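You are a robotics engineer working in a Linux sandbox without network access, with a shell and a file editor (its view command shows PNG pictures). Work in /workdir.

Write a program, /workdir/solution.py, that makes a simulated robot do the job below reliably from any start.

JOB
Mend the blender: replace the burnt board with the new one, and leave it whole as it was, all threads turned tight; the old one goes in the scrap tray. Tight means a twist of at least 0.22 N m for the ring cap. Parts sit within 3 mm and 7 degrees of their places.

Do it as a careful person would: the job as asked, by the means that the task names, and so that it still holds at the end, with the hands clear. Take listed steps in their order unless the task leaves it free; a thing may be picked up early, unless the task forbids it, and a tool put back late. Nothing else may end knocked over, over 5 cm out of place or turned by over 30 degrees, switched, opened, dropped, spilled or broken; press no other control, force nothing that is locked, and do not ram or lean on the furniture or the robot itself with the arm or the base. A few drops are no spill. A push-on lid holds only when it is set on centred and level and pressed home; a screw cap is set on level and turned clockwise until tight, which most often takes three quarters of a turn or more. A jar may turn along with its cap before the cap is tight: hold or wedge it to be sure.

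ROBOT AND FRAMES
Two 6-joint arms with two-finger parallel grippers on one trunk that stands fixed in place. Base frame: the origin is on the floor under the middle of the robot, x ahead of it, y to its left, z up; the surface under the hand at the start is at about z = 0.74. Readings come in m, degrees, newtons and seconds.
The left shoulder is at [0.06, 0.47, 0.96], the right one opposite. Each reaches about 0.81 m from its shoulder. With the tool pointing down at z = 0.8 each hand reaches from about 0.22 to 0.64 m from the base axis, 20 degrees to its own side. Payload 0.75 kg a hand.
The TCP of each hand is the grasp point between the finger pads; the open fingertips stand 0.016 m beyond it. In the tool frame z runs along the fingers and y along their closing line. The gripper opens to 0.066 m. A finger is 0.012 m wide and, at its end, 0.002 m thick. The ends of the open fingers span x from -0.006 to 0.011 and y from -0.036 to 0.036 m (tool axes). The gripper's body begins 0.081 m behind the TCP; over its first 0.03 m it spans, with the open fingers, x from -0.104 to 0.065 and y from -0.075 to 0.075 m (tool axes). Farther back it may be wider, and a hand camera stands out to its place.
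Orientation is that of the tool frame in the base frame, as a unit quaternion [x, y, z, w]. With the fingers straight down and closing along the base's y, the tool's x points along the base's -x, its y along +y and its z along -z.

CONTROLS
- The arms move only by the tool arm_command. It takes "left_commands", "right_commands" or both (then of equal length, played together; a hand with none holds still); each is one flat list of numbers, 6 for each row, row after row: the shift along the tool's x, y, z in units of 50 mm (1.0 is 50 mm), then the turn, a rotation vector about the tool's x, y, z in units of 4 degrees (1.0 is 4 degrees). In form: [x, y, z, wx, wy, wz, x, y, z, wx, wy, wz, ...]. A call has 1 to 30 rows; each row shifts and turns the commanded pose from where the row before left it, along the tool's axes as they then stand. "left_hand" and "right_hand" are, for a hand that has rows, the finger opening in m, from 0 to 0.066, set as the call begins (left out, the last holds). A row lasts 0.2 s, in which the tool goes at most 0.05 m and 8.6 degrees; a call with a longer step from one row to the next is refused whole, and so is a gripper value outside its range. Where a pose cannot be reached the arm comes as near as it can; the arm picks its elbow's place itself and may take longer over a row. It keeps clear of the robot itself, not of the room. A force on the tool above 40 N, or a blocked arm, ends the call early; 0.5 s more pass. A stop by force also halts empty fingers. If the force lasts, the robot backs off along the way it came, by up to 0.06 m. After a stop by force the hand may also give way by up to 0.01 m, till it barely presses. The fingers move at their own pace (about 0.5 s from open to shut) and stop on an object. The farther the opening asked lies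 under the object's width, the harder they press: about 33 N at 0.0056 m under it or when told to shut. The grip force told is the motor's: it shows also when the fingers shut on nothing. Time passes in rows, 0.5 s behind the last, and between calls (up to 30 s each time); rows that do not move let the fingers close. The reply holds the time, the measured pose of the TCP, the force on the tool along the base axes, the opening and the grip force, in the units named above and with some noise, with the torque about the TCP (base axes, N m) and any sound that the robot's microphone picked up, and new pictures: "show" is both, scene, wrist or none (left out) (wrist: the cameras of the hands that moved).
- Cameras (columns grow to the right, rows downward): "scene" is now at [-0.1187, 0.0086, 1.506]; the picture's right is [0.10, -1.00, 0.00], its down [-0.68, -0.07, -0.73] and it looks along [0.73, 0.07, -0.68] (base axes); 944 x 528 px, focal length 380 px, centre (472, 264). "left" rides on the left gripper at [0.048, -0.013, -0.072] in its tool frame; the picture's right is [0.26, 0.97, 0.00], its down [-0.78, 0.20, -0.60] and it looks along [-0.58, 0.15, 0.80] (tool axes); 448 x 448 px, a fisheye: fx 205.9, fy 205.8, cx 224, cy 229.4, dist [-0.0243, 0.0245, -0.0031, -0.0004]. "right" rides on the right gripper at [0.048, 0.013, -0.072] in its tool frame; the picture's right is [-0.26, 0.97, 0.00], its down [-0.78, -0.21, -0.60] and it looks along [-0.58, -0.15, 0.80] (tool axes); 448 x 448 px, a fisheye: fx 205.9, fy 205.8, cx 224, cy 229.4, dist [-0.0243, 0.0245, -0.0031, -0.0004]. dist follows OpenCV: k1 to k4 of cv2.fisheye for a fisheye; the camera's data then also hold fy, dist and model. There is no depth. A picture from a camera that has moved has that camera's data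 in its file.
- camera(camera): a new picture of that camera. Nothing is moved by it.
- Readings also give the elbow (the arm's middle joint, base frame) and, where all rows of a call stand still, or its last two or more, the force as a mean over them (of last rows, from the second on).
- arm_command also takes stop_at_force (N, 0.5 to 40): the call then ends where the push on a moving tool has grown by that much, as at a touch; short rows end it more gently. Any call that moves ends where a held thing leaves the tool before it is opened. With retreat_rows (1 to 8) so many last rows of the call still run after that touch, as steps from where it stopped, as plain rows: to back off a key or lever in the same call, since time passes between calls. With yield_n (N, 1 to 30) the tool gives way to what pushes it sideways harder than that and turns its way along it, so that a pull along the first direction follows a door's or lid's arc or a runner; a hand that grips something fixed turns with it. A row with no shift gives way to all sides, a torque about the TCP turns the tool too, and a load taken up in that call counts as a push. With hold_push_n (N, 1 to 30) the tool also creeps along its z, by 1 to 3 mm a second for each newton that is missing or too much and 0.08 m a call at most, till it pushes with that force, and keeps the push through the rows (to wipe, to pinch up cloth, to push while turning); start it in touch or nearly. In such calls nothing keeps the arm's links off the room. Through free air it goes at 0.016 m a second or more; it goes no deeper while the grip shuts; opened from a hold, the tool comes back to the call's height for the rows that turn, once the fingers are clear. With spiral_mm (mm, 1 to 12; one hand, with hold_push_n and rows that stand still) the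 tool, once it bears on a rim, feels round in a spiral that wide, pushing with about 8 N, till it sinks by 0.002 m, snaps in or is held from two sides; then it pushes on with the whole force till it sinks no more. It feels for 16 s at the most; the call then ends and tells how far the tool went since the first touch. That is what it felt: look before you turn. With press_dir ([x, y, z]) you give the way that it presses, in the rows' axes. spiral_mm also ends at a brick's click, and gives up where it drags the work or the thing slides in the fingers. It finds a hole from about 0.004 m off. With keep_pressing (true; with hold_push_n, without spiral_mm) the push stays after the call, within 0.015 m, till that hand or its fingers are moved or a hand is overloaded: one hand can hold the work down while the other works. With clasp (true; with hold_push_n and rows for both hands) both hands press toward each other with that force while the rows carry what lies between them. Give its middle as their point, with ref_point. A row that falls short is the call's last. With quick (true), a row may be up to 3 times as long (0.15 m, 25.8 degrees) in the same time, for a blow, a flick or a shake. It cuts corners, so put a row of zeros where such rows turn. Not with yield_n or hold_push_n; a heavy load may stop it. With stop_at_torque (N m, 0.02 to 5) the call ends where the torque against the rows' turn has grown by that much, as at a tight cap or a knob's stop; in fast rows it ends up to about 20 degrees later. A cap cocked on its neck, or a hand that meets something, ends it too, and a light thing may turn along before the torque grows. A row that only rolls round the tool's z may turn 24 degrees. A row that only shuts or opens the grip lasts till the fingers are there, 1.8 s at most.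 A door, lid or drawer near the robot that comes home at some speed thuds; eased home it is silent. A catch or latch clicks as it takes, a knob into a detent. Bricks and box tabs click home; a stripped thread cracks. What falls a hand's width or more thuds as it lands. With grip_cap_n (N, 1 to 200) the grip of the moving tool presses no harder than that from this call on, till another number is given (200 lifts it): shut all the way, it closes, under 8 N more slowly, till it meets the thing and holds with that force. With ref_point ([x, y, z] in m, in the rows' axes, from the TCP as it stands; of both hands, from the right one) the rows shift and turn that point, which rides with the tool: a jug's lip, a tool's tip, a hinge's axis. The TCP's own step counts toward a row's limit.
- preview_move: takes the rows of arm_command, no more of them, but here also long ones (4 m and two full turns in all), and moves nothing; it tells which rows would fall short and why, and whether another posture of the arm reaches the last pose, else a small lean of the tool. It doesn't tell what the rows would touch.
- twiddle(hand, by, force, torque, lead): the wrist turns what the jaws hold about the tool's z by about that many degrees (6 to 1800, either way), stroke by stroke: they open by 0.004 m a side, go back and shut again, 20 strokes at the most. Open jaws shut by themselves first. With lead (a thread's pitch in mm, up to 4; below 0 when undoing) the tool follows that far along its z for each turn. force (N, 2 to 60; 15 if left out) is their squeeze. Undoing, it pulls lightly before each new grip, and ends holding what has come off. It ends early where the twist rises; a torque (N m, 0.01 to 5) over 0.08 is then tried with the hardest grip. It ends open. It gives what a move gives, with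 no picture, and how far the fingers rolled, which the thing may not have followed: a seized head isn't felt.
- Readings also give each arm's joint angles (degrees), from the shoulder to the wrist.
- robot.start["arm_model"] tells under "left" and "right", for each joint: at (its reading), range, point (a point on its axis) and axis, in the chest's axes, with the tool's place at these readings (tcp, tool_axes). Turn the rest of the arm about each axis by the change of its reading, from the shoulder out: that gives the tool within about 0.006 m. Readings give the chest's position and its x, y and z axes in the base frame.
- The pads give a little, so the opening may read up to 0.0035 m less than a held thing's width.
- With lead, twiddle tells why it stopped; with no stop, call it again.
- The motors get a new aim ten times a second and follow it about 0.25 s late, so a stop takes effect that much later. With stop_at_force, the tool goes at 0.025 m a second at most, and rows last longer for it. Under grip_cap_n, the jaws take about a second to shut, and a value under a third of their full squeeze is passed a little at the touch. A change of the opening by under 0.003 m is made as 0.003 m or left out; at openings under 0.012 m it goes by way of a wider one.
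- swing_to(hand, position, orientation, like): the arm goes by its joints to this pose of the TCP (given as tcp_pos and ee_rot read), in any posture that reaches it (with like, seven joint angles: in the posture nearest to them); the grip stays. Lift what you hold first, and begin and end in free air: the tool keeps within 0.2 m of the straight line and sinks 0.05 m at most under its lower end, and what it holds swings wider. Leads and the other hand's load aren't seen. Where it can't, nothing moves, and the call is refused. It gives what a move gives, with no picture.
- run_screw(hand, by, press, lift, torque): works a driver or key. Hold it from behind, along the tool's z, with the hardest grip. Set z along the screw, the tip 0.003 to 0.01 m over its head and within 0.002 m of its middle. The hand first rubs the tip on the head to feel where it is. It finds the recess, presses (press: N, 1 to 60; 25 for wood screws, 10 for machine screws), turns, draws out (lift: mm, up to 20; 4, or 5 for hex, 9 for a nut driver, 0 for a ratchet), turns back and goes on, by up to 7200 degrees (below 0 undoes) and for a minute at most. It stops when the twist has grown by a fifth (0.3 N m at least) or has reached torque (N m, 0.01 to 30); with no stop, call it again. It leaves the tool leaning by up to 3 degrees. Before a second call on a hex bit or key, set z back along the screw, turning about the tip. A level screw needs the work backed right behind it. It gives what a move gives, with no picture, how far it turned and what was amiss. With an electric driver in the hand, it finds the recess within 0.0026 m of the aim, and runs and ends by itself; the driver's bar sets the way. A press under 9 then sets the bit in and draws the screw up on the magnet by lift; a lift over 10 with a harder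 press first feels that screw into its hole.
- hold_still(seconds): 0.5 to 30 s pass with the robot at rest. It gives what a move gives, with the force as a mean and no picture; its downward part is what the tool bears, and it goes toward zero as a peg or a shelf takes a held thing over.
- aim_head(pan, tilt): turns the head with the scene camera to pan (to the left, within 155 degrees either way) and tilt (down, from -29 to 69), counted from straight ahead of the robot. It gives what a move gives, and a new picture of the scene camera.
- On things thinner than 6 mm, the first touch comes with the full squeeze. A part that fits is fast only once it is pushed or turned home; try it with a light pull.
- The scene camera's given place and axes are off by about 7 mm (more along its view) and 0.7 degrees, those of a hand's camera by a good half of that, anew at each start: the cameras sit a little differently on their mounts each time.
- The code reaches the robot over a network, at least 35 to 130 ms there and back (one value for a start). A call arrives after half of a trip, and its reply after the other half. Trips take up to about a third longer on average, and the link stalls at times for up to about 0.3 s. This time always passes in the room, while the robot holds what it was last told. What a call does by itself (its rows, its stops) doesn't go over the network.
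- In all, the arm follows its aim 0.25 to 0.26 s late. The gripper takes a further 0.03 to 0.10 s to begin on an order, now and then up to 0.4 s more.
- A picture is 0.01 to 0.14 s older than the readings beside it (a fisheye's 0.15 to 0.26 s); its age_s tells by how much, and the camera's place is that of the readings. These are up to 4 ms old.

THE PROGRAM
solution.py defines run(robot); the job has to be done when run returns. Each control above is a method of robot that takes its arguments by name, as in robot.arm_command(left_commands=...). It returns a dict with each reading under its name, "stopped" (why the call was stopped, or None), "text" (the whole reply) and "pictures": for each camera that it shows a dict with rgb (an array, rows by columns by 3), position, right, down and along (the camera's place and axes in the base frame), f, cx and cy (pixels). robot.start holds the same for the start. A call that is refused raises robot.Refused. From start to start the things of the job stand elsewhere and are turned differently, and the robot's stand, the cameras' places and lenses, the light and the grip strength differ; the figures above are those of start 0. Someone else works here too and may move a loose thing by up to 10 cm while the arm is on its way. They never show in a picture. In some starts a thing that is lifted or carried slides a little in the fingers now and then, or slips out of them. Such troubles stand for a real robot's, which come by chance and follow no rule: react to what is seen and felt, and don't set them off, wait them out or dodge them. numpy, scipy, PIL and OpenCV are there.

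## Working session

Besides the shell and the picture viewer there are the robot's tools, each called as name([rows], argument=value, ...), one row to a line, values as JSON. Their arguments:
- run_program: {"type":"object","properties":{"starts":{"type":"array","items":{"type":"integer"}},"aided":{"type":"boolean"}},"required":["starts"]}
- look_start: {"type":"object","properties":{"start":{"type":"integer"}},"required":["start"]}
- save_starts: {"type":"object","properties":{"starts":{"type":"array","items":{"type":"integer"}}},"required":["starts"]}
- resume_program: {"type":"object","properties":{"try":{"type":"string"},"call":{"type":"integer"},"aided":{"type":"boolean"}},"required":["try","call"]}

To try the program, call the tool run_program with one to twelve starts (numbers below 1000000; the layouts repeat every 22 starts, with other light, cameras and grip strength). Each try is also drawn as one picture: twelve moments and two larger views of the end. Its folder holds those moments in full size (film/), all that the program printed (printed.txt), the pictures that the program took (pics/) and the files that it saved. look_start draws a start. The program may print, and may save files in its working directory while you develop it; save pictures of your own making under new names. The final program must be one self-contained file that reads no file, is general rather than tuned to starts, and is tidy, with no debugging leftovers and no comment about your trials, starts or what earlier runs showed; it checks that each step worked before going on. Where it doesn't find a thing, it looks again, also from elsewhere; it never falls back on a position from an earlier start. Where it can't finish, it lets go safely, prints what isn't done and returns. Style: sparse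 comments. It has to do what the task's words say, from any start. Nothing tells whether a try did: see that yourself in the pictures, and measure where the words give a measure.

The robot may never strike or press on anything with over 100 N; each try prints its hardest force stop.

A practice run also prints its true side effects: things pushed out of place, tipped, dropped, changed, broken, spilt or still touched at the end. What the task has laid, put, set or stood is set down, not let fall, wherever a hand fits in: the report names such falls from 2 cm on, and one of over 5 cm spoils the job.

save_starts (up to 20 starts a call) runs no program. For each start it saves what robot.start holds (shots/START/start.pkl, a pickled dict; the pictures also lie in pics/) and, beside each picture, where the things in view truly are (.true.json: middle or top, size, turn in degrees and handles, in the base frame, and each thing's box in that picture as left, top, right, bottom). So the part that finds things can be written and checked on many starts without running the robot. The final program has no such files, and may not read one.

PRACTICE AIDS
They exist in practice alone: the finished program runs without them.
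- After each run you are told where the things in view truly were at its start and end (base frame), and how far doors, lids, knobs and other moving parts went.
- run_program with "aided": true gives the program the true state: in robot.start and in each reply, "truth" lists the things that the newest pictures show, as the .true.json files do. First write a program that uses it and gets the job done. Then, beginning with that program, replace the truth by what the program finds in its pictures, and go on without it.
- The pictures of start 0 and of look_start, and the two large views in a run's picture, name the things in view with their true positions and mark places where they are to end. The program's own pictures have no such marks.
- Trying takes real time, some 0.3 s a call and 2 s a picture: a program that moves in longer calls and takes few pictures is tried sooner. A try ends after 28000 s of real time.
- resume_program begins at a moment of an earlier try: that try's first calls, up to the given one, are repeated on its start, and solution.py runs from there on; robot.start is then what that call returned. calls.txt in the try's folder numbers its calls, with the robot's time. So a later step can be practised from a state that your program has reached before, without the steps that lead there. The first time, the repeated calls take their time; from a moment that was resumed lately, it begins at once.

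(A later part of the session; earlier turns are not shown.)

```bash
cd /workdir && cat src/40_calib.py src/50_bench.py
```

```text
def finger_outline(width):
    """The edges of the fingertips that a hand camera sees, in tool axes."""
    a, b, dark = np.array([0.0086, width / 2, 0.0163]), np.array([-0.0013, width / 2, 0.0163]), [0.5, -1, 0]
    inner, outer, c = np.array([-0.345, 0.093, -1]), np.array([0.203, 0.436, -1]), a + EY * 0.0016
    one = np.vstack([edge(a - EX * 0.0012, b + EX * 0.0012, dark, 6), edge(b + inner * 0.002, b + inner * 0.03, dark, 9),
                     edge(c + outer * 0.022, c + outer * 0.002, dark, 9)])
    return np.vstack([one, one * [1, -1, 1, -1, 1, -1, 1, 1, 1]])


def find_fingers(arm, shots):
    """Shifts the hand camera to where the fingers appear as they do in the pictures."""
    shifts = lattice(*[np.arange(-0.014, 0.0141, step) for step in (0.001, 0.001, 0.002)])
    score = np.zeros(len(shifts))
    for shot in shots[:8]:
        outline = finger_outline(shot.width)
        _, normal = trace(lambda P: shot.pixels((P - arm.eye[0]) @ arm.eye[1]), outline)
        uv = shot.pixels((outline[:, :3] - arm.eye[0] - shifts[:, None]) @ arm.eye[1])
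        dark = cv2.GaussianBlur(shot.image @ np.float32(outline[0, 6:]), (0, 0), 1.2)
        score += np.tanh((shot.sample(uv + 2 * normal, dark) - shot.sample(uv - 2 * normal, dark)) / 20).mean(1)
    arm.eye = arm.eye[0] + shifts[score.argmax()], arm.eye[1]
    for shot in shots:
        shot.cover_hand()


def matched_rays(shots):
    """Features seen in two pictures: the pictures' numbers and the rays in camera axes."""
    sift, found, pairs, rays = cv2.SIFT_create(contrastThreshold=0.012, nOctaveLayers=4), [], [], []
    for shot in shots:
        keys, marks = sift.detectAndCompute(cv2.cvtColor(shot.lens["rgb"], cv2.COLOR_RGB2GRAY), shot.mask)
        found.append((np.array([key.pt for key in keys]) - 0.25, np.sqrt(marks / marks.sum(1, keepdims=True))))
    for i, j in combinations(range(len(shots)), 2):
        alike = found[i][1] @ found[j][1].T
        other, (second, best) = alike.argmax(1), np.partition(alike, -2, axis=1)[:, -2:].T
        good = (alike.argmax(0)[other] == np.arange(len(other))) & (1 - best < 0.6 * (1 - second))
        good &= norm(found[i][0] - found[j][0][other]) > 6
        if good.sum() >= 6:
            pairs += [(i, j)] * good.sum()
            rays.append(np.stack([shots[i].rays(found[i][0][good]), shots[j].rays(found[j][0][other[good]])], 1))
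    if len(pairs) < 200:
        raise Trouble("the hand camera sees too little to calibrate the arm")
    return np.array(pairs), np.vstack(rays)


def calibrate(arm, shots):
    """Fits joint offsets and camera mount so that the pictures agree; returns points seen in them."""
    find_fingers(arm, shots)
    pairs, rays = matched_rays(shots)
    outlines = [finger_outline(shot.width) for shot in shots]
    eye, spread = arm.eye, np.r_[0.012, 0.012, 0.07, 0.07, 0.07, [0.003] * 3, [0.008] * 3, 0.3, 0.01]

    def crossings():
        """By how many pixels matched rays miss each other, where they meet, and whether that is well defined."""
        c, C = map(np.array, zip(*[shot.camera() for shot in shots]))
        c, w = c[pairs], np.einsum("nkij,nkj->nki", C[pairs], rays)
        across, normal = np.cross((c[:, 1] - c[:, 0])[:, None], w), np.cross(w[:, 0], w[:, 1])
        depth = (across[:, ::-1] * normal[:, None]).sum(2) / norm(normal)[:, None]**2
        return ((across[:, 0] * w[:, 1]).sum(1) / norm(norm(across)) * shots[0].lens["f"],
                (c + w * depth[..., None]).mean(1), (norm(normal) > 0.25) & (depth.min(1) > 0.05) & (depth.max(1) < 0.6))

    def in_hand(points):
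        return shots[0].pixels((points - arm.eye[0]) @ arm.eye[1])

    def misfit(x):
        arm.offset[1:], arm.eye, arm.shift[2] = x[:5], (eye[0] + x[5:8], turn(x[8:11]) @ eye[1]), x[12]
        gaps, cloud, _ = crossings()
        return np.r_[gaps, (cloud[on_table, 2] - TABLE) / 0.003, ((in_hand(points) - seen) * normals).sum(1) + x[11],
                     0.5 * x / spread]

    x, on_table = np.r_[arm.offset[1:], np.zeros(7), arm.shift[2]], []
    for scale, band in ((6, 0), (2, 0.025), (1, 0.008), (0.6, 0.005), (0.5, 0)):
        rows = []
        for shot, outline in zip(shots, outlines):
            uv, normal = trace(in_hand, outline)
            uv, strength = nearest_edges(shot, uv, normal, outline[:, 6:], min(scale + 1.5, 4))
            rows.append(np.hstack([outline[:, :3], uv, normal])[strength > 8])
        points, seen, normals = np.hsplit(np.vstack(rows), [3, 5])
        x = least_squares(misfit, x, loss="cauchy", f_scale=scale, x_scale=spread, max_nfev=25).x
        agree = abs(misfit(x)[:len(pairs)]) < 3 * scale
        pairs, rays = pairs[agree], rays[agree]
        _, cloud, sure = crossings()
        on_table = np.flatnonzero(sure & (abs(cloud[:, 2] - TABLE) < band))
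        on_table = on_table[np.unique((cloud[on_table, :2] / 0.025).round(), axis=0, return_index=True)[1]]
    if len(pairs) < 250:
        raise Trouble(f"the {arm.side} arm could not be calibrated")
    return cloud[sure]


def tour(arm, count=14):
    """Varied poses that look down on the arm's side of the table from above all things."""
    for k in range(count):
        a, b, c, d, e = (k * np.sqrt([2, 3, 5, 7, 11]) + 0.5) % 1
        azimuth = HANDED[arm.side] * (55 * a - 5)
        sight = leaning(azimuth + 360 * c, 28 * d)[:, 2]
        R = about(sight, 240 * e - 120) @ turn(np.cross(-EZ, sight)) @ leaning(azimuth, 20 * b - 15)
        yield at_height(SHOULDER[arm.side] + heading(azimuth) * (0.3 + 0.25 * b), 1.05 + 0.04 * d), R


def raised(pose, height):
    return pose[0] + EZ * height, pose[1]


CELL = 0.01
CELLS = np.stack(np.meshgrid(np.arange(0.1, 0.8, CELL), np.arange(-0.5, 0.8, CELL), [TABLE], indexing="ij"), -1)[:, :, 0]
CEILING = lattice(np.arange(0.25, 0.9, 0.03), np.arange(-0.6, 0.7, 0.03), [0.98], [0])


def bare_table(shots, near):
    """The cells that most pictures show in the colour that the table has around the given place."""
    uv = [shot.project(CELLS) for shot in shots]
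    shown = np.array([shot.shows(u) for shot, u in zip(shots, uv)])
    hue = np.diff(np.log([shot.sample(u, cv2.blur(shot.image, (3, 3))) + 5 for shot, u in zip(shots, uv)]), axis=-1)
    usual = np.median(hue[shown & (norm((CELLS - near)[..., :2]) < 0.25)], axis=0)
    return (shown & (norm(hue - usual) < 0.22)).sum(0) >= np.maximum(3, 0.4 * shown.sum(0))


class Bench:
    """The two arms and what is known of the things; looking, picking up and putting down."""

    def __init__(self, robot):
        readings = dict(robot.start)
        self.left, self.right = self.arms = [Arm(robot, readings, side) for side in ("left", "right")]
        nest = np.vstack([box(0.067, 0.075, (-0.008, 0)), box(0.067, 0.107, (-0.02, -0.019))])
        body = np.vstack([drum(0.028, (-0.1, 0)), box(0.006, 0.036, (0, 0.012)) - EX * 0.007, box(0.005, 0.005, (0, 0.091))])
        self.nest = Thing("blender", WHOLE, nest, NEST_TOP, 180)
        self.body = Thing("body", BODY, body, BODY_TOP, 360)
        self.knob = Thing("knob", KNOB, drum(0.019, (-0.013, 0)), TABLE + 0.013)
        self.ring = Thing("ring cap", RING, drum(0.0255, (-0.012, 0)), TABLE + 0.012)
        self.shell = Thing("shell", SHELL, drum(0.027, (-0.075, 0)), TABLE + 0.075)
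        self.board, self.burnt = Board("new board", NEW_EDGES), Board("burnt board", BURNT_EDGES)
        self.block = Thing("board block", BLOCK, box(0.044, 0.07, (-0.008, 0)), BLOCK_TOP, 180, BLOCK_EDGES)
        self.tray = Thing("scrap tray", TRAY, TRAY[:, :3] * 0.97, TRAY_TOP, 180)
        self.things = [self.nest, self.body, self.knob, self.ring, self.shell, self.board, self.burnt, self.block, self.tray]
        self.cloud, self.room, self.overview = CEILING, np.zeros(CELLS.shape[:2]), {}

    def home(self, arm):
        azimuth = -HANDED[arm.side] * 15
        return at_height(SHOULDER[arm.side] + heading(azimuth) * 0.28, 1.08), leaning(azimuth, 0)

    def held(self, arm):
        return next((thing for thing in self.things if thing.arm is arm), None)

    def standing(self, ignored=None):
        return [thing for thing in self.things if thing.p is not None and not thing.arm and thing is not ignored]

    def obstacles(self, ignored=None):
        return np.vstack([self.cloud] + [thing.points() for thing in self.standing(ignored)])

    def surroundings(self, arm):
        return np.vstack([self.obstacles()] + [other.bulk() for other in self.arms if other is not arm])

    def travel(self, arm, pose):
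        thing = self.held(arm)
        arm.travel(*pose, self.surroundings(arm), thing and ConvexHull(thing.in_tool(thing.solid)))

    def retire(self, arm):
        self.travel(arm, self.home(arm))

    def fits(self, arm, poses, width, obstacles, margin=0.0):
        return all(arm.reaches(*pose) for pose in poses) and all(
            arm.clearance(arm.solve(*pose), obstacles, width) > margin for pose in poses)

    def look_around(self, arm):
        shots, obstacles = [], np.vstack([self.surroundings(arm), CEILING])
        for k, pose in enumerate(tour(arm)):
            if self.fits(arm, [pose], OPEN, obstacles, 0.025):
                self.travel(arm, pose)
                arm.grip((OPEN, 0.03)[k % 2])
                shots.append(arm.look())
        self.retire(arm)
        self.overview[arm.side] = shots
        return shots

    def candidates(self, thing, arms, count=3):
        """The likeliest places of a thing on the table."""
        found = [place for arm in arms for place in search(
            thing.rough, self.overview[arm.side], np.array([0.47, 0.12, thing.rest]), (0.3, 0.56), thing.yaws[::2], count=count)]
        return [(p, R) for _, p, R in sorted(found, key=lambda place: -place[0])]

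    def survey(self):
        """Calibrates both arms, puts them in one frame, and finds the things and the free table."""
        clouds, bare = [], False
        for arm in self.arms:
            arm.swing(arm.solve(*self.home(arm)))
        for arm in self.arms:
            cloud = calibrate(arm, self.look_around(arm))
            support, p, R = refine(WHOLE, self.overview[arm.side], *self.candidates(self.nest, [arm])[0],
                                   [0.005, 0.005, 0.005, 0.3, 0.3, 8], (5, 3, 2, 2))
            if support < 0.3:
                raise Trouble("the blender is not to be seen")
            if arm is self.left:
                self.nest.p, self.nest.R = at_height(p, NEST_TOP), about(EZ, bearing(R[:, 0]))
            arm.shift += self.nest.p - p
            clouds.append(cloud + self.nest.p - p)
            bare = bare | bare_table(self.overview[arm.side], self.nest.p)
        self.room = cv2.distanceTransform(np.pad(np.uint8(bare), 1), cv2.DIST_L2, 5)[1:-1, 1:-1] * CELL
        for part, top in ((self.body, BODY_TOP), (self.shell, SHELL_TOP), (self.ring, RING_TOP), (self.knob, KNOB_TOP)):
            part.p, part.R, part.seated = at_height(self.nest.p, top), self.nest.R, True
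        for thing, arm in ((self.block, self.left), (self.tray, self.right)):
            thing.p, thing.R = self.candidates(thing, [arm])[0]
        cloud = np.vstack(clouds)
        cloud = cloud[(cloud[:, 2] > TABLE + 0.025) & (cloud[:, 0] > 0.25)]
        known = np.vstack([thing.points()[:, :3] for thing in self.standing()])
        cloud = cloud[(KDTree(known).query(cloud)[0] > 0.03) & (KDTree(cloud).query(cloud, 5)[0][:, -1] < 0.025)]
        self.cloud = np.c_[cloud, np.full(len(cloud), 0.015)]

    def vantages(self, arm, thing):
        """Two poses from which the hand camera looks steeply down on a thing from near, and from different sides."""
        obstacles, azimuth, options = self.surroundings(arm), arm.outward(thing.p), []
        screens = obstacles[norm(obstacles[:, :3] - thing.p) > 0.04]
        for back, lean, swing, roll in product((0.07, 0.11, 0.16, 0.24), (0, 15, 30, 45), (0, 45, -45), (0, 60, -60, 130, -130)):
            R = leaning(azimuth + swing, lean, roll)
            p = thing.p - R @ [0.005, 0, back]
            sight = p + R @ arm.eye[0] - thing.p
            cost = np.degrees(np.arccos(unit(sight)[2])) + 200 * back + 0.03 * abs(roll - swing) + 0.1 * lean
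            options.append((cost, (p, R), sight))
        chosen = []
        for _, pose, sight in sorted(options, key=lambda option: option[0]):
            if all(unit(sight) @ unit(other) < 0.92 for _, other in chosen) and self.fits(arm, [pose], OPEN, obstacles, 0.015):
                seen = screens[:, :3] - thing.p
                if norm(seen - np.clip(seen @ sight / (sight @ sight), 0, 1)[:, None] * sight).min() > 0.015:
                    chosen.append((pose, sight))
                    if len(chosen) == 2:
                        return [pose for pose, _ in chosen]
        return []

    def inspect(self, arm, thing, span=0.02):
        """Measures a thing's pose from near; tells whether it is there."""
        shots = []
        for pose in self.vantages(arm, thing):
            self.travel(arm, pose)
            if not shots:
                arm.grip(OPEN)
            shots.append(arm.look())
        return bool(shots) and thing.measure(shots, span)

    def nearer(self, thing):
        return min(self.arms, key=lambda arm: norm(thing.p - SHOULDER[arm.side]) - 0.05 * (arm is self.left))

    def find(self, thing, arm=None):
        """Finds a thing that lies on the table: where it was, else by looking around anew."""
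        def there():
            viewer = arm or self.nearer(thing)
            self.retire(self.left if viewer is self.right else self.right)
            return self.inspect(viewer, thing)

        if thing.p is not None and there():
            return
        for attempt in range(thing.p is not None, 3):
            for viewer in self.arms * (attempt > 0):
                self.retire(viewer)
            for viewer in self.arms * (attempt > 0):
                self.look_around(viewer)
            for thing.p, R in self.candidates(thing, self.arms)[:4]:
                thing.R = R if thing.period else thing.R
                if there():
                    return
        thing.p = None
        raise Trouble(f"the {thing.name} is not to be found")

    def glance(self, shot, thing, height=0.0007):
        """Corrects a thing's pose by one picture."""
        if not thing.fit([shot], [(thing.p, thing.R)], [0.002, 0.002, height, 0.4, 0.4, 1.5]):
            raise Trouble(f"the {thing.name} is not where it was")

    def check_hold(self, thing):
        """Makes sure that a thing is still in the fingers, and measures how it sits there; returns the picture."""
        arm, shot = thing.arm, thing.arm.look()
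        if arm.read("grip_width") < thing.width - 0.004:
            raise Trouble(f"the {thing.name} has left the fingers")
        thing.follow()
        thing.measure_held(shot)
        thing.attach(arm)
        return shot

    def take(self, arm, thing, grasp, width, aim=None, rise=0.04):
        """Comes down on a thing from above and grips it, aiming with the hand camera at it or at what it stands in."""
        aim = aim or thing
        self.travel(arm, raised(hand(thing.p, thing.R, grasp), rise))
        arm.grip(min(width + 0.018, OPEN))
        arm.settle(*raised(hand(thing.p, thing.R, grasp), rise - 0.008), 0.003)
        before = aim.p
        self.glance(arm.look(), aim)
        if aim is not thing:
            thing.p = thing.p + aim.p - before
        pose = hand(thing.p, thing.R, grasp)
        arm.settle(*raised(pose, 0.018), 0.002)
        if arm.lower(*pose) > 0.004:
            raise Trouble(f"the fingers do not get down beside the {thing.name}")
        arm.relax()
        thing.width = arm.grip(0)
        if abs(thing.width - width + 0.001) > 0.004:
            raise Trouble(f"the fingers have not got the {thing.name}")
        arm.relax()
        thing.attach(arm)

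    def lift(self, thing, height, step=0.006):
        arm = thing.arm
        arm.clearing = raised(arm.pose(), height)
        arm.line(*arm.clearing, step)
        thing.seated = False

    def let_go(self, thing, rise=0.035):
        arm = thing.arm
        arm.relax()
        thing.follow()
        thing.arm = None
        arm.grip(min(thing.width + 0.016, OPEN))
        arm.line(*raised(arm.pose(), rise), 0.008)

    def put(self, thing, p, R, into=None):
        """Sets a thing down by touch."""
        arm = thing.arm
        self.travel(arm, raised(hand(p, R, thing.grasp), 0.045))
        shot = self.check_hold(thing)
        if into:
            self.glance(shot, into, 0.002)
        pose = hand(p, R, thing.grasp)
        arm.settle(*raised(pose, 0.012), 0.003)
        arm.lower(*pose, -0.014)
        self.let_go(thing)
        thing.p, thing.R = at_height(thing.p, p[2]), R

    def spots(self, near, room, ignored=None):
        """Free places on the table, the nearest first."""
        cells = CELLS[::3, ::3][self.room[::3, ::3] > 0.055]
        taken = np.vstack([thing.points()[:, :2] for thing in self.standing(ignored)])
        cells = cells[KDTree(taken).query(cells[:, :2])[0] > room]
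        return cells[norm((cells - near)[:, :2]).argsort()]
```

```bash
cd /workdir && cat src/60_job.py dev/core.py
```

```text
PITCH, THREAD, STROKE = 0.00125, 0.004, 120


def lying(spot, yaw, back_up):
    """The pose of a board on the table; on its parts it lies a little aslant."""
    if back_up:
        return at_height(spot, TABLE + 0.0072), about(EZ, yaw) @ about(EY, 4)
    return at_height(spot, TABLE + 0.0008), about(EZ, yaw) @ OVERTURNED


def flat_grasp(back_up, yaw, lean, roll):
    """A grasp on a lying board, by its edges or its ends, with the fingertips just clear of the table."""
    axes, by_ends = leaning(yaw, lean, roll), yaw % 180 != 0
    sink = -((FINGER - PAD) @ axes[2]).min()
    if back_up:
        return np.array([0 if by_ends else -0.011, 0, sink - (0.004 if by_ends else 0.0055)]), axes
    return np.array([0 if by_ends else -0.016, 0, -sink]), OVERTURNED @ axes


def span(grasp):
    return 0.052 if abs(grasp[1][0, 1]) > 0.7 else 0.03


class Job(Bench):
    """The steps of the repair. Each can be taken up again after a mishap."""

    def __init__(self, robot):
        super().__init__(robot)
        self.facing, self.holding, self.shell_turn = 0, False, None

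    def can_take(self, arm, thing, p, R, grasp):
        pose = hand(p, R, grasp)
        return self.fits(arm, [pose, raised(pose, 0.045)], min(span(grasp) + 0.018, OPEN), self.obstacles(thing))

    def flat_grasps(self, arm, board, p, R):
        for lean, yaw, roll in product((0, 15, 25, 35, 43), (0, 180, 90, 270), (0, 180)):
            grasp = flat_grasp(R[2, 2] > 0, yaw, lean, roll)
            if self.can_take(arm, board, p, R, grasp):
                yield grasp

    def workplace(self, arm):
        """Where a hand had best lay a board down for the next grasp."""
        return self.nest.p + ([-0.1, 0.3, 0] if arm is self.left else [-0.12, -0.1, 0])

    def laying(self, arm, board, grasp, near, useful):
        """A place and turn in which a hand can lay a board down so that it is of use there."""
        for spot in self.spots(near, 0.06, board)[:60]:
            yaws = np.arange(0, 360, 20)
            for yaw in yaws[abs(wrap(yaws - self.left.outward(spot) + 90)).argsort()]:
                p, R = lying(spot, yaw, grasp[1][2, 2] < 0)
                if self.can_take(arm, board, p, R, grasp) and useful(p, R):
                    return p, R
        return None

    def in_block(self, yaw):
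        """The pose of a board that stands in the block with its bare back toward the yaw, counted from the block's."""
        return self.block.p + EZ * 0.015, self.block.R @ about(EZ, yaw) @ UPRIGHT

    def in_slot(self):
        return self.body.p + self.body.R @ [-0.0068, 0, 0.027], self.body.R @ UPRIGHT

    def standing_plan(self, p, R):
        """A slanting grasp on the lying new board with which it can be stood in the block, and the way it then faces."""
        for lean, yaw in product((39, 34, 29), (180, 0)):
            grasp = flat_grasp(R[2, 2] > 0, 0, lean, 180)
            if self.can_take(self.left, self.board, p, R, grasp):
                poses = [raised(hand(*self.in_block(yaw), grasp), height) for height in (0, 0.03)]
                if self.fits(self.left, poses, 0.046, self.obstacles(self.board)) and all(
                        abs(self.left.solve(*pose)[4]) > 0.2 for pose in poses):
                    return grasp, yaw
        return None

    def top_grasp(self, p, R):
        """A grasp from above on the standing board with which it goes into the blender."""
        for roll, lean in product((180, 0), (0, 6, 12, 18, 24, -8, -16)):
            grasp = np.array([-0.019, 0, -0.001]), UPRIGHT.T @ leaning(0, lean, roll)
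            poses = [raised(hand(*place, grasp), height) for place in ((p, R), self.in_slot()) for height in (0, 0.025)]
            if all(self.left.reaches(*pose) for pose in poses):
                return grasp
        return None

    def round_grasp(self, p, depth, height, sweep=0):
        """The most upright grasp on a round part with which the left arm can lift it by the height and turn it."""
        azimuth = self.left.outward(p)
        for lean in range(0, 44, 4):
            grasp = -EZ * depth, leaning(0, lean)
            if all(self.left.reaches(*hand(p + EZ * h, about(EZ, azimuth + a), grasp))
                   for h, a in ((0, 0), (height, 0), (THREAD, sweep / 2), (THREAD, -sweep / 2))):
                return grasp
        raise Trouble("the blender is out of the left arm's reach")

    def radial(self, p):
        return about(EZ, self.left.outward(p))

    def seat(self, thing, p, R, tip, rim, tries=14):
        """Lowers a thing past the rim of its seat, which it meets that far above it; where it bears on that, tries beside."""
        arm = thing.arm
        for k in range(tries):
            pose = hand(p + heading(137.5 * k) * 0.0007 * k**0.5, R, thing.grasp)
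            arm.settle(*raised(pose, rim + 0.008), 0.002, thing.in_tool(tip))
            height = arm.lower(*pose, -0.008, thing.in_tool(tip))
            if height < rim / 2:
                return height
            arm.line(*raised(pose, rim + 0.014), 0.004)
            self.check_hold(thing)
        raise Trouble(f"the {thing.name} does not go into its place")

    def stage_board(self):
        """Moves the new board to where the left hand can take it aslant."""
        board = self.board
        for arm in self.arms:
            if next(self.flat_grasps(arm, board, board.p, board.R), None):
                if arm is not self.nearer(board):
                    self.find(board, arm)
                for grasp in self.flat_grasps(arm, board, board.p, board.R):
                    place = self.laying(arm, board, grasp, self.workplace(arm), self.standing_plan)
                    if place:
                        self.take(arm, board, grasp, span(grasp))
                        self.lift(board, 0.03)
                        return self.put(board, *place)
        raise Trouble("neither hand can get at the new board")

    def stand_board(self):
        """Stands the new board in the block, contacts down, so that it can be taken from above."""
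        board, block, left = self.board, self.block, self.left
        self.find(block, left)
        self.find(board)
        if not self.standing_plan(board.p, board.R):
            self.stage_board()
            self.find(block, left)
            self.find(board, left)
        elif self.nearer(board) is not left:
            self.find(board, left)
        plan = self.standing_plan(board.p, board.R)
        if not plan:
            raise Trouble("the new board does not lie well")
        grasp, self.facing = plan
        self.take(left, board, grasp, 0.03)
        self.lift(board, 0.04)
        self.travel(left, raised(hand(*self.in_block(self.facing), board.grasp), 0.04))
        for height in (0.035, 0.024):
            left.settle(*raised(hand(*self.in_block(self.facing), board.grasp), height), 0.003)
            self.glance(self.check_hold(board), block)
        p, R = self.in_block(self.facing)
        self.seat(board, p, R, EX * 0.026, 0.011)
        toward = unit((SHOULDER["left"] - p) * FLAT)
        drag = next((by for by in (0, 0.015, 0.03) if self.top_grasp(p + toward * (by - 0.005), R)), 0.042)
        if drag:
            left.line(left.pose()[0] + toward * drag + EZ * 0.002, left.pose()[1], 0.003)
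            block.p = block.p + toward * drag
        self.let_go(board)
        board.seated = True

    def hold_body(self):
        """The right hand holds the body down in its nest."""
        right, azimuth = self.right, self.right.outward(self.nest.p)
        for short, height, lean in product(np.arange(0, 0.013, 0.002), (0.84, 0.85, 0.858), (80, 83)):
            R = leaning(azimuth, lean)
            p = at_height(self.nest.p, height) - R @ PAD - heading(azimuth) * short
            q = right.solve(p, R)
            if q is not None and q[1] < LIMITS[1, 1] - 0.005 and abs(q[4]) > 0.12:
                break
        self.travel(right, (p - heading(azimuth) * 0.06, R))
        right.grip(OPEN)
        for short in (0.05, 0.03):
            right.settle(p - heading(azimuth) * short, R)
        right.line(p + right.bias * FLAT, R, 0.005)
        right.relax()
        if not 0.05 < right.grip(0) < 0.06:
            raise Trouble("the right hand has not got the body")
        right.relax()
        self.holding = True

    def release_body(self):
        self.right.grip(OPEN)
        self.holding = False
        self.right.withdraw()
        self.retire(self.right)

    def pull_off(self, part, height):
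        """Lifts a part off the held body; tells whether it came."""
        start, level = part.arm.pose(), self.right.pose()[0][2]
        for rise in (0.008, 0.016):
            short = -part.arm.line(*raised(start, rise), 0.002)[2]
        if short > 0.004 or self.right.pose()[0][2] > level + 0.004:
            part.arm.line(*start, 0.003)
            return False
        part.seated, part.arm.clearing = False, raised(start, height)
        part.arm.line(*raised(start, height), 0.008)
        self.check_hold(part)
        return True

    def park(self, part):
        for spot in self.spots(self.block.p + [-0.05, 0.2, 0], 0.075):
            p = at_height(spot, part.rest)
            pose = hand(p, self.radial(p), part.grasp)
            if self.fits(self.left, [pose, raised(pose, 0.06)], OPEN, self.surroundings(self.left), 0.01):
                return self.put(part, p, self.radial(p))
        raise Trouble(f"there is no room for the {part.name}")

    def remove_knob(self):
        knob = self.knob
        if not self.inspect(self.left, knob):
            raise Trouble("the knob is not to be seen on the blender")
        for part, top in ((self.body, BODY_TOP), (self.shell, SHELL_TOP), (self.ring, RING_TOP)):
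            part.p = knob.p + EZ * (top - KNOB_TOP)
        knob.R = self.radial(knob.p)
        self.take(self.left, knob, self.round_grasp(knob.p, 0.004, 0.04), 0.038)
        if not self.pull_off(knob, 0.035):
            raise Trouble("the knob does not come off")
        self.park(knob)

    def wind(self, grasp, start, end):
        """Turns the hand about the ring cap's axis."""
        azimuth, angles = self.left.outward(self.ring.p), np.linspace(start, end, int(abs(end - start) / 6) + 2)[1:]
        self.left.track(self.left.plan([hand(self.ring.p, about(EZ, azimuth + a), grasp) for a in angles]))

    def regrip(self, grasp, start, end):
        left, ring = self.left, self.ring
        left.relax()
        left.grip(OPEN)
        self.wind(grasp, start, end)
        left.bias = np.zeros(3)
        left.settle(*hand(ring.p, about(EZ, left.outward(ring.p) + end), grasp), 0.0015)
        left.relax()
        if left.grip(0) < ring.width - 0.004:
            raise Trouble("the fingers have lost the ring cap")

    def remove_ring(self):
        ring, half = self.ring, STROKE / 2
        ring.R, grasp = self.radial(ring.p), self.round_grasp(ring.p, 0.0045, 0.04, STROKE)
        self.take(self.left, ring, grasp, 0.052)
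        top, at = ring.p[2] + THREAD, 0
        for count in range(1, 21):
            self.wind(grasp, at, half)
            ring.p = at_height(ring.p, min(ring.p[2] + PITCH * (half - at) / 360, top))
            at = 0 if count >= 11 and count % 3 == 2 else -half
            self.regrip(grasp, half, at)
            if at == 0:
                ring.attach(self.left)
                if self.pull_off(ring, 0.035):
                    return self.park(ring)
        raise Trouble("the ring cap does not come off")

    def remove_shell(self):
        shell = self.shell
        shell.R = self.shell_turn = self.radial(shell.p)
        self.take(self.left, shell, self.round_grasp(shell.p, 0.012, 0.115), 0.053)
        if not self.pull_off(shell, 0.112):
            raise Trouble("the shell does not come off")
        self.park(shell)

    def remove_burnt(self):
        """Draws the burnt board out of its slot and lays it down for the right hand."""
        burnt, body, left = self.burnt, self.body, self.left
        if not self.inspect(left, body):
            raise Trouble("the open body is not to be seen")
        burnt.p, burnt.R = self.in_slot()
        grasp = np.array([-0.014, 0, -0.002]), UPRIGHT.T @ leaning(0, 55)
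        place = self.laying(left, burnt, grasp, self.workplace(self.right),
                            lambda p, R: next(self.flat_grasps(self.right, burnt, p, R), None))
        if not place:
            raise Trouble("there is no room to hand the burnt board over")
        self.take(left, burnt, grasp, 0.03, body)
        self.lift(burnt, 0.02, 0.003)
        left.line(left.pose()[0] - body.R[:, 0] * 0.04 + EZ * 0.01, left.pose()[1], 0.008)
        self.put(burnt, *place)

    def scrap_burnt(self):
        burnt, tray, right = self.burnt, self.tray, self.right
        self.find(tray, right)
        self.find(burnt, right)
        for grasp, yaw in product(self.flat_grasps(right, burnt, burnt.p, burnt.R), np.arange(0, 360, 15)):
            p, R = lying(tray.p, right.outward(tray.p) + yaw, burnt.R[2, 2] > 0)
            if self.can_take(right, burnt, p + EZ * 0.004, R, grasp):
                self.take(right, burnt, grasp, span(grasp))
                self.lift(burnt, 0.03)
                self.put(burnt, p + EZ * 0.004, R, tray)
                self.glance(right.look(), burnt, 0.003)
                return self.retire(right)
        raise Trouble("the right hand cannot bring the burnt board to the tray")

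    def fit_board(self):
        board, body, left = self.board, self.body, self.left
        if not self.inspect(left, body):
            raise Trouble("the open body is not to be seen")
        self.find(self.block, left)
        self.facing += 180 * (self.in_block(self.facing)[1][:, 2] @ board.R[:, 2] < 0)
        board.p, board.R = self.in_block(self.facing)
        self.take(left, board, self.top_grasp(board.p, board.R), 0.03, self.block)
        self.lift(board, 0.035, 0.004)
        self.check_hold(board)
        p, R = raised(hand(*self.in_slot(), board.grasp), 0.025)
        self.travel(left, (p - body.R[:, 0] * 0.045, R))
        left.line(p - body.R[:, 0] * 0.006, R, 0.008)
        self.glance(self.check_hold(board), body)
        self.seat(board, *self.in_slot(), EX * 0.026, 0.011)
        self.let_go(board, 0.03)
        left.look()
        board.seated = True

    def fetch(self, part, grasp, width):
        self.find(part, self.left)
        if part is not self.shell:
            part.R = self.radial(part.p)
        self.take(self.left, part, grasp, width)
        self.lift(part, 0.04)

    def bring(self, part, p, R, height):
        self.travel(self.left, raised(hand(p, R, part.grasp), height))
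        self.left.settle(*raised(hand(p, R, part.grasp), height - 0.005), 0.002)
        self.check_hold(part)

    def fit_shell(self):
        shell, left = self.shell, self.left
        p, R, foot = self.body.p + EZ * (SHELL_TOP - BODY_TOP), self.shell_turn, -EZ * 0.075
        self.fetch(shell, self.round_grasp(p, 0.012, 0.115), 0.053)
        self.bring(shell, p, R, 0.113)
        if left.lower(*hand(p, R, shell.grasp), 0.022, shell.in_tool(foot), 0.007) > 0.03:
            raise Trouble("the shell does not go over the board")
        self.check_hold(shell)
        self.seat(shell, p, R, foot, 0.006, 6)
        self.let_go(shell, 0.04)
        shell.seated = True
        self.glance(left.look(), shell, 0.003)

    def fit_ring(self):
        ring, left, half = self.ring, self.left, STROKE / 2
        p = self.shell.p + EZ * (RING_TOP + THREAD - SHELL_TOP)
        grasp = self.round_grasp(p, 0.0045, 0.04, STROKE)
        self.fetch(ring, grasp, 0.052)
        self.bring(ring, p, self.radial(p), 0.038)
        self.seat(ring, p, self.radial(p), -EZ * 0.012, 0.018)
        left.line(*hand(p, self.radial(p), ring.grasp))
        ring.p, ring.seated, at = p, True, 0
        for _ in range(16):
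            for start in np.arange(at, -half, -30):
                self.wind(grasp, start, start - 30)
                if abs(left.read("wrist_torque") @ left.pose()[1][:, 2]) > 0.33:
                    ring.attach(left)
                    self.let_go(ring)
                    return self.glance(left.look(), ring, 0.003)
            ring.p = at_height(p, max(ring.p[2] - PITCH * (at + half) / 360, p[2] - THREAD))
            self.regrip(grasp, -half, half)
            at = half
        raise Trouble("the ring cap does not get tight")

    def fit_knob(self):
        knob, left = self.knob, self.left
        p = self.ring.p + EZ * (KNOB_TOP - RING_TOP)
        grasp = self.round_grasp(p, 0.004, 0.04)
        self.fetch(knob, grasp, 0.038)
        self.bring(knob, p, self.radial(p), 0.033)
        left.heard = ""
        self.seat(knob, p, self.radial(p), -EZ * 0.013, 0.009)
        self.let_go(knob)
        knob.seated = True
        self.glance(left.look(), knob, 0.003)
        left.grip(0.012)
        pose = hand(at_height(knob.p, p[2]), self.radial(p), (EZ * 0.005, grasp[1]))
        left.settle(*raised(pose, 0.01), 0.002)
        for depth in np.arange(0, 0.0125, 0.002):
            if "snap" not in left.heard and left.read("wrist_force")[2] < 30:
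                left.line(*raised(pose, -depth), 0.002)
        left.line(*raised(pose, 0.03), 0.008)
        left.grip(OPEN)
        self.glance(left.look(), knob, 0.003)

    def rest(self):
        for arm in self.arms:
            self.retire(arm)

    def steps(self):
        return [self.survey, self.stand_board, self.hold_body, self.remove_knob, self.remove_ring, self.remove_shell,
                self.release_body, self.remove_burnt, self.scrap_burnt, self.fit_board, self.fit_shell, self.fit_ring,
                self.fit_knob, self.rest]
import os,glob,pickle,sys,time,traceback,functools
for f in sorted(glob.glob('/workdir/src/*.py')): exec(compile(open(f).read(),f,'exec'))
np.set_printoptions(precision=4, suppress=True, linewidth=200)
COUNT=[0];TAG=[''];LOG=[None];DEPTH=[0];JOB=[None]
def log(*a):
    if LOG[0]: print('  '*DEPTH[0]+' '.join(str(x) for x in a),file=LOG[0],flush=True)
def mm(v): return '('+' '.join('%.1f'%(x*1e3) for x in np.ravel(v))+')'
def ang(R): return '[yaw %.1f z %s]'%(bearing(R[:,0]) if abs(R[2,0])<.7 else bearing(R[:,2]),np.degrees(np.arcsin(R[2].clip(-1,1))).round(1))
TRUE={'knob':'top knob','shell':'handle shell','body':'blender body','blender':'blender body'}
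def truth(r,name):
    for t in r.get('truth') or []:
        if t['name']==TRUE.get(name,name) and 'centre' in t: return t
def tr(thing):
    t=truth(JOB[0].left.readings,thing.name)
    return '' if not t else 'TRUE %s yaw %s tilt %s z %s'%(t['centre'],t['yaw'],t['tilt'],t['foot_top_z'])
def say(thing): return thing.name+(' ?' if thing.p is None else ' '+mm(thing.p)+ang(thing.R))+' '+tr(thing)
def dump(shot,readings,tag):
    a=shot.arm;j=JOB[0]
    d=dict(pic=shot.lens,cam=a.side if a else 'scene',tag=tag,truth=readings.get('truth'),read={k:v for k,v in readings.items() if k not in('pictures','text','truth')},cal=a and (a.offset.copy(),a.shift.copy(),a.eye),
           things=j and {t.name:(t.p,t.R,t.grasp if t.arm else None) for t in j.things})
    pickle.dump(d,open(f'p{COUNT[0]:03d}_{d["cam"]}_{tag}.pkl','wb'));shot.name=COUNT[0];COUNT[0]+=1
_look=Arm.look
def look(self):
    s=_look(self);f=sys._getframe(1)
    while f.f_code.co_name in('wrapper','look'): f=f.f_back
    t=f.f_locals.get('thing') or f.f_locals.get('part');dump(s,self.readings,f.f_code.co_name.strip('<>').replace('_','')+('-'+t.name.split()[0] if t else ''));log('pic',s.name);return s
Arm.look=look
def traced(cls,name,before=None,after=None):
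    g=getattr(cls,name)
    def wrapper(self,*a,**k):
        if before: log(name,before(self,*a,**k))
        DEPTH[0]+=bool(before)
        try: r=g(self,*a,**k)
        finally: DEPTH[0]-=bool(before)
        if after: log(name,'->',after(self,r,*a,**k))
        return r
    wrapper.__name__=name;setattr(cls,name,wrapper)
def instrument():
    F=lambda s:'F %s Tz %.2f'%(s.read('wrist_force'),s.read('wrist_torque')[2])
    traced(Arm,'line',after=lambda s,r,p,*a,**k:s.side[0]+' '+mm(p)+' err '+mm(r)+' '+F(s))
    traced(Arm,'lower',lambda s,p,*a,**k:mm(p),lambda s,r,*a,**k:mm(r))
    traced(Arm,'grip',after=lambda s,r,*a,**k:'%s %s %.4f %sN'%(s.side[0],a,r,s.read('grip_force')))
    traced(Arm,'travel',after=lambda s,r,p,*a,**k:s.side[0]+' '+mm(p)+' err '+mm(s.pose()[0]-p)+' q '+str(np.degrees(s.joints()).round()))
    traced(Arm,'swing',after=lambda s,r,*a:s.side)
    traced(Job,'wind',after=lambda s,r,g,a,b,**k:'%d %d off %s '%(a,b,mm(s.left.pose()[0]+s.left.pose()[1]@PAD-s.ring.p-g[0]))+F(s.left)+' T6 %.2f'%(s.left.read('wrist_torque')@s.left.pose()[1][:,2])+' lag6 %.1f w %.4f'%(np.degrees(s.left.joints()-s.left.command)[5],s.left.read('grip_width')))
    for n in 'inspect glance take close_on'.split():
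        if hasattr(Job,n): traced(Job,n,lambda s,a,t,*x,**k:say(t),lambda s,r,a,t,*x,**k:'%s %s'%(r,say(t)))
    for n in 'find check_hold put seat pull_off let_go'.split():
        if hasattr(Job,n): traced(Job,n,lambda s,t,*x,**k:t.name+(' grasp '+mm(t.grasp[0]) if t.arm else ''),lambda s,r,t,*x,**k:'%s %s'%('' if isinstance(r,Shot) else r,say(t))+(' grasp '+mm(t.grasp[0]) if t.arm else ''))
    for n in('refine','search','calibrate'):
        def w(*a,_g=globals()[n],_n=n,**k):
            r=_g(*a,**k)
            if _n=='refine': log('refine %.2f'%r[0],'moved',mm(r[1]-a[2]),np.degrees(rotvec(a[3].T@r[2])).round(1))
            elif _n=='search': log('search',[('%.2f'%x[0],mm(x[1]),round(bearing(x[2][:,0]))) for x in r])
            else: log('calibrate',np.degrees(a[0].offset).round(1),mm(a[0].shift),mm(a[0].eye[0]),len(r))
            return r
        globals()[n]=w
class Proxy:
    def __init__(s,robot,n=0): s.robot,s.n,s.start,s.Refused=robot,n,robot.start,robot.Refused
    def __getattr__(s,k):
        def f(**kw):
            r=getattr(s.robot,k)(**kw);s.n+=1
            for l in r['text'].splitlines():
                if l.startswith('heard'): log('!!',l)
            if r.get('stopped'): log('!! stopped',r['stopped'])
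            return r
        return f
def checkpoint(job,robot,name):
    keep=job.overview;job.overview={}
    for a in job.arms: a.robot=None
    r=job.left.readings;pics=r.pop('pictures',None)
    pickle.dump((robot.n,job),open(f'ck_{name}.pkl','wb'));log('== CHECKPOINT',name,'call',robot.n,'t',r['t'],'real %.0f'%(time.time()-T0),'cpu %.0f'%time.process_time())
    job.overview=keep;r['pictures']=pics
    for a in job.arms: a.robot=robot
T0=time.time()
def develop(robot,resume=None,until=None,extra=None):
    LOG[0]=open('log.txt','w');instrument();robot=Proxy(robot);first=None
    if resume:
        robot.n,job=pickle.load(open('/workdir/runs/%s/ck_%s.pkl'%resume,'rb'));first=resume[1];job.left.readings.update(robot.start)
        for a in job.arms: a.robot=robot
        fresh=Job.__new__(Job);fresh.__dict__.update(job.__dict__);job.shapes() if hasattr(job,'shapes') else 0
    else: job=Job(robot)
    JOB[0]=job;steps=job.steps();names=[s.__name__ for s in steps]
    try:
        for step in steps[names.index(first) if first else 0:]:
            checkpoint(job,robot,step.__name__)
            if step.__name__==until: break
            job.persist(step) if hasattr(job,'persist') else step()
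        if extra: extra(job,robot)
        print('DONE',job.left.readings['t'],robot.n,COUNT[0])
    except Exception as e:
        log(traceback.format_exc());print('FAILED in',step.__name__,repr(e)[:200]);job.left.look()
def loadshots(pats,arms=None,cal=False):
    """shots from saved pictures; arms are shared per side"""
    arms={} if arms is None else arms;out=[]
    for pat in [pats] if isinstance(pats,str) else pats:
        for f in sorted(glob.glob(pat)):
            d=pickle.load(open(f,'rb'));h=d['cam'];a=None
            if h!='scene':
                r=dict(d['read'],pictures={h:d['pic']})
                if h not in arms: arms[h]=Arm(None,r,h)
                a=arms[h];a.readings=r
                if cal: a.offset,a.shift,a.eye=d['cal']
            s=Shot(d['pic'],a);s.truth=d['truth'];s.name=f;s.things=d.get('things');out.append(s)
    return out
def rect(shot,p,R,w,h,step=.0001):
    G=np.stack(np.meshgrid(np.arange(-w/2,w/2,step),np.arange(h/2,-h/2,-step),[0]),-1)[:,:,0]
    im=cv2.remap(shot.lens['rgb'][...,::-1].copy(),np.float32(shot.project(G@R.T+p)),None,cv2.INTER_CUBIC)
    for k in np.arange(-int(w/.01),int(w/.01)+1)*.005:
        X=int((k+w/2)/step);cv2.line(im,(X,0),(X,8),(0,255,255));cv2.putText(im,'%d'%round(k*1e3),(X-8,20),0,.35,(0,255,255))
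    for k in np.arange(-int(h/.01),int(h/.01)+1)*.005:
        Y=int((h/2-k)/step);cv2.line(im,(0,Y),(8,Y),(0,255,255));cv2.putText(im,'%d'%round(k*1e3),(10,Y+4),0,.35,(0,255,255))
    return im
def over(shot,outline,p,R,size=120,px=400,text=''):
    uv=shot.project(placed(outline,p,R)[:,:3]);c=np.median(uv,0);size=max(size,int(np.ptp(uv,axis=0).max()*1.25));size=min(size,440);sc=px/size
    M=np.array([[sc,0,px/2-sc*c[0]],[0,sc,px/2-sc*c[1]]]);im=cv2.warpAffine(shot.lens['rgb'][...,::-1].copy(),M,(px,px),flags=cv2.INTER_CUBIC)
    for u,ok in zip(uv@M[:,:2].T+M[:,2],shot.shows(uv)): cv2.circle(im,tuple(np.int32(np.clip(u,-999,999)*16)),20,(255,0,255) if ok else (255,255,0),-1,cv2.LINE_AA,4)
    cv2.putText(im,text,(3,14),0,.45,(0,255,255));return im
```

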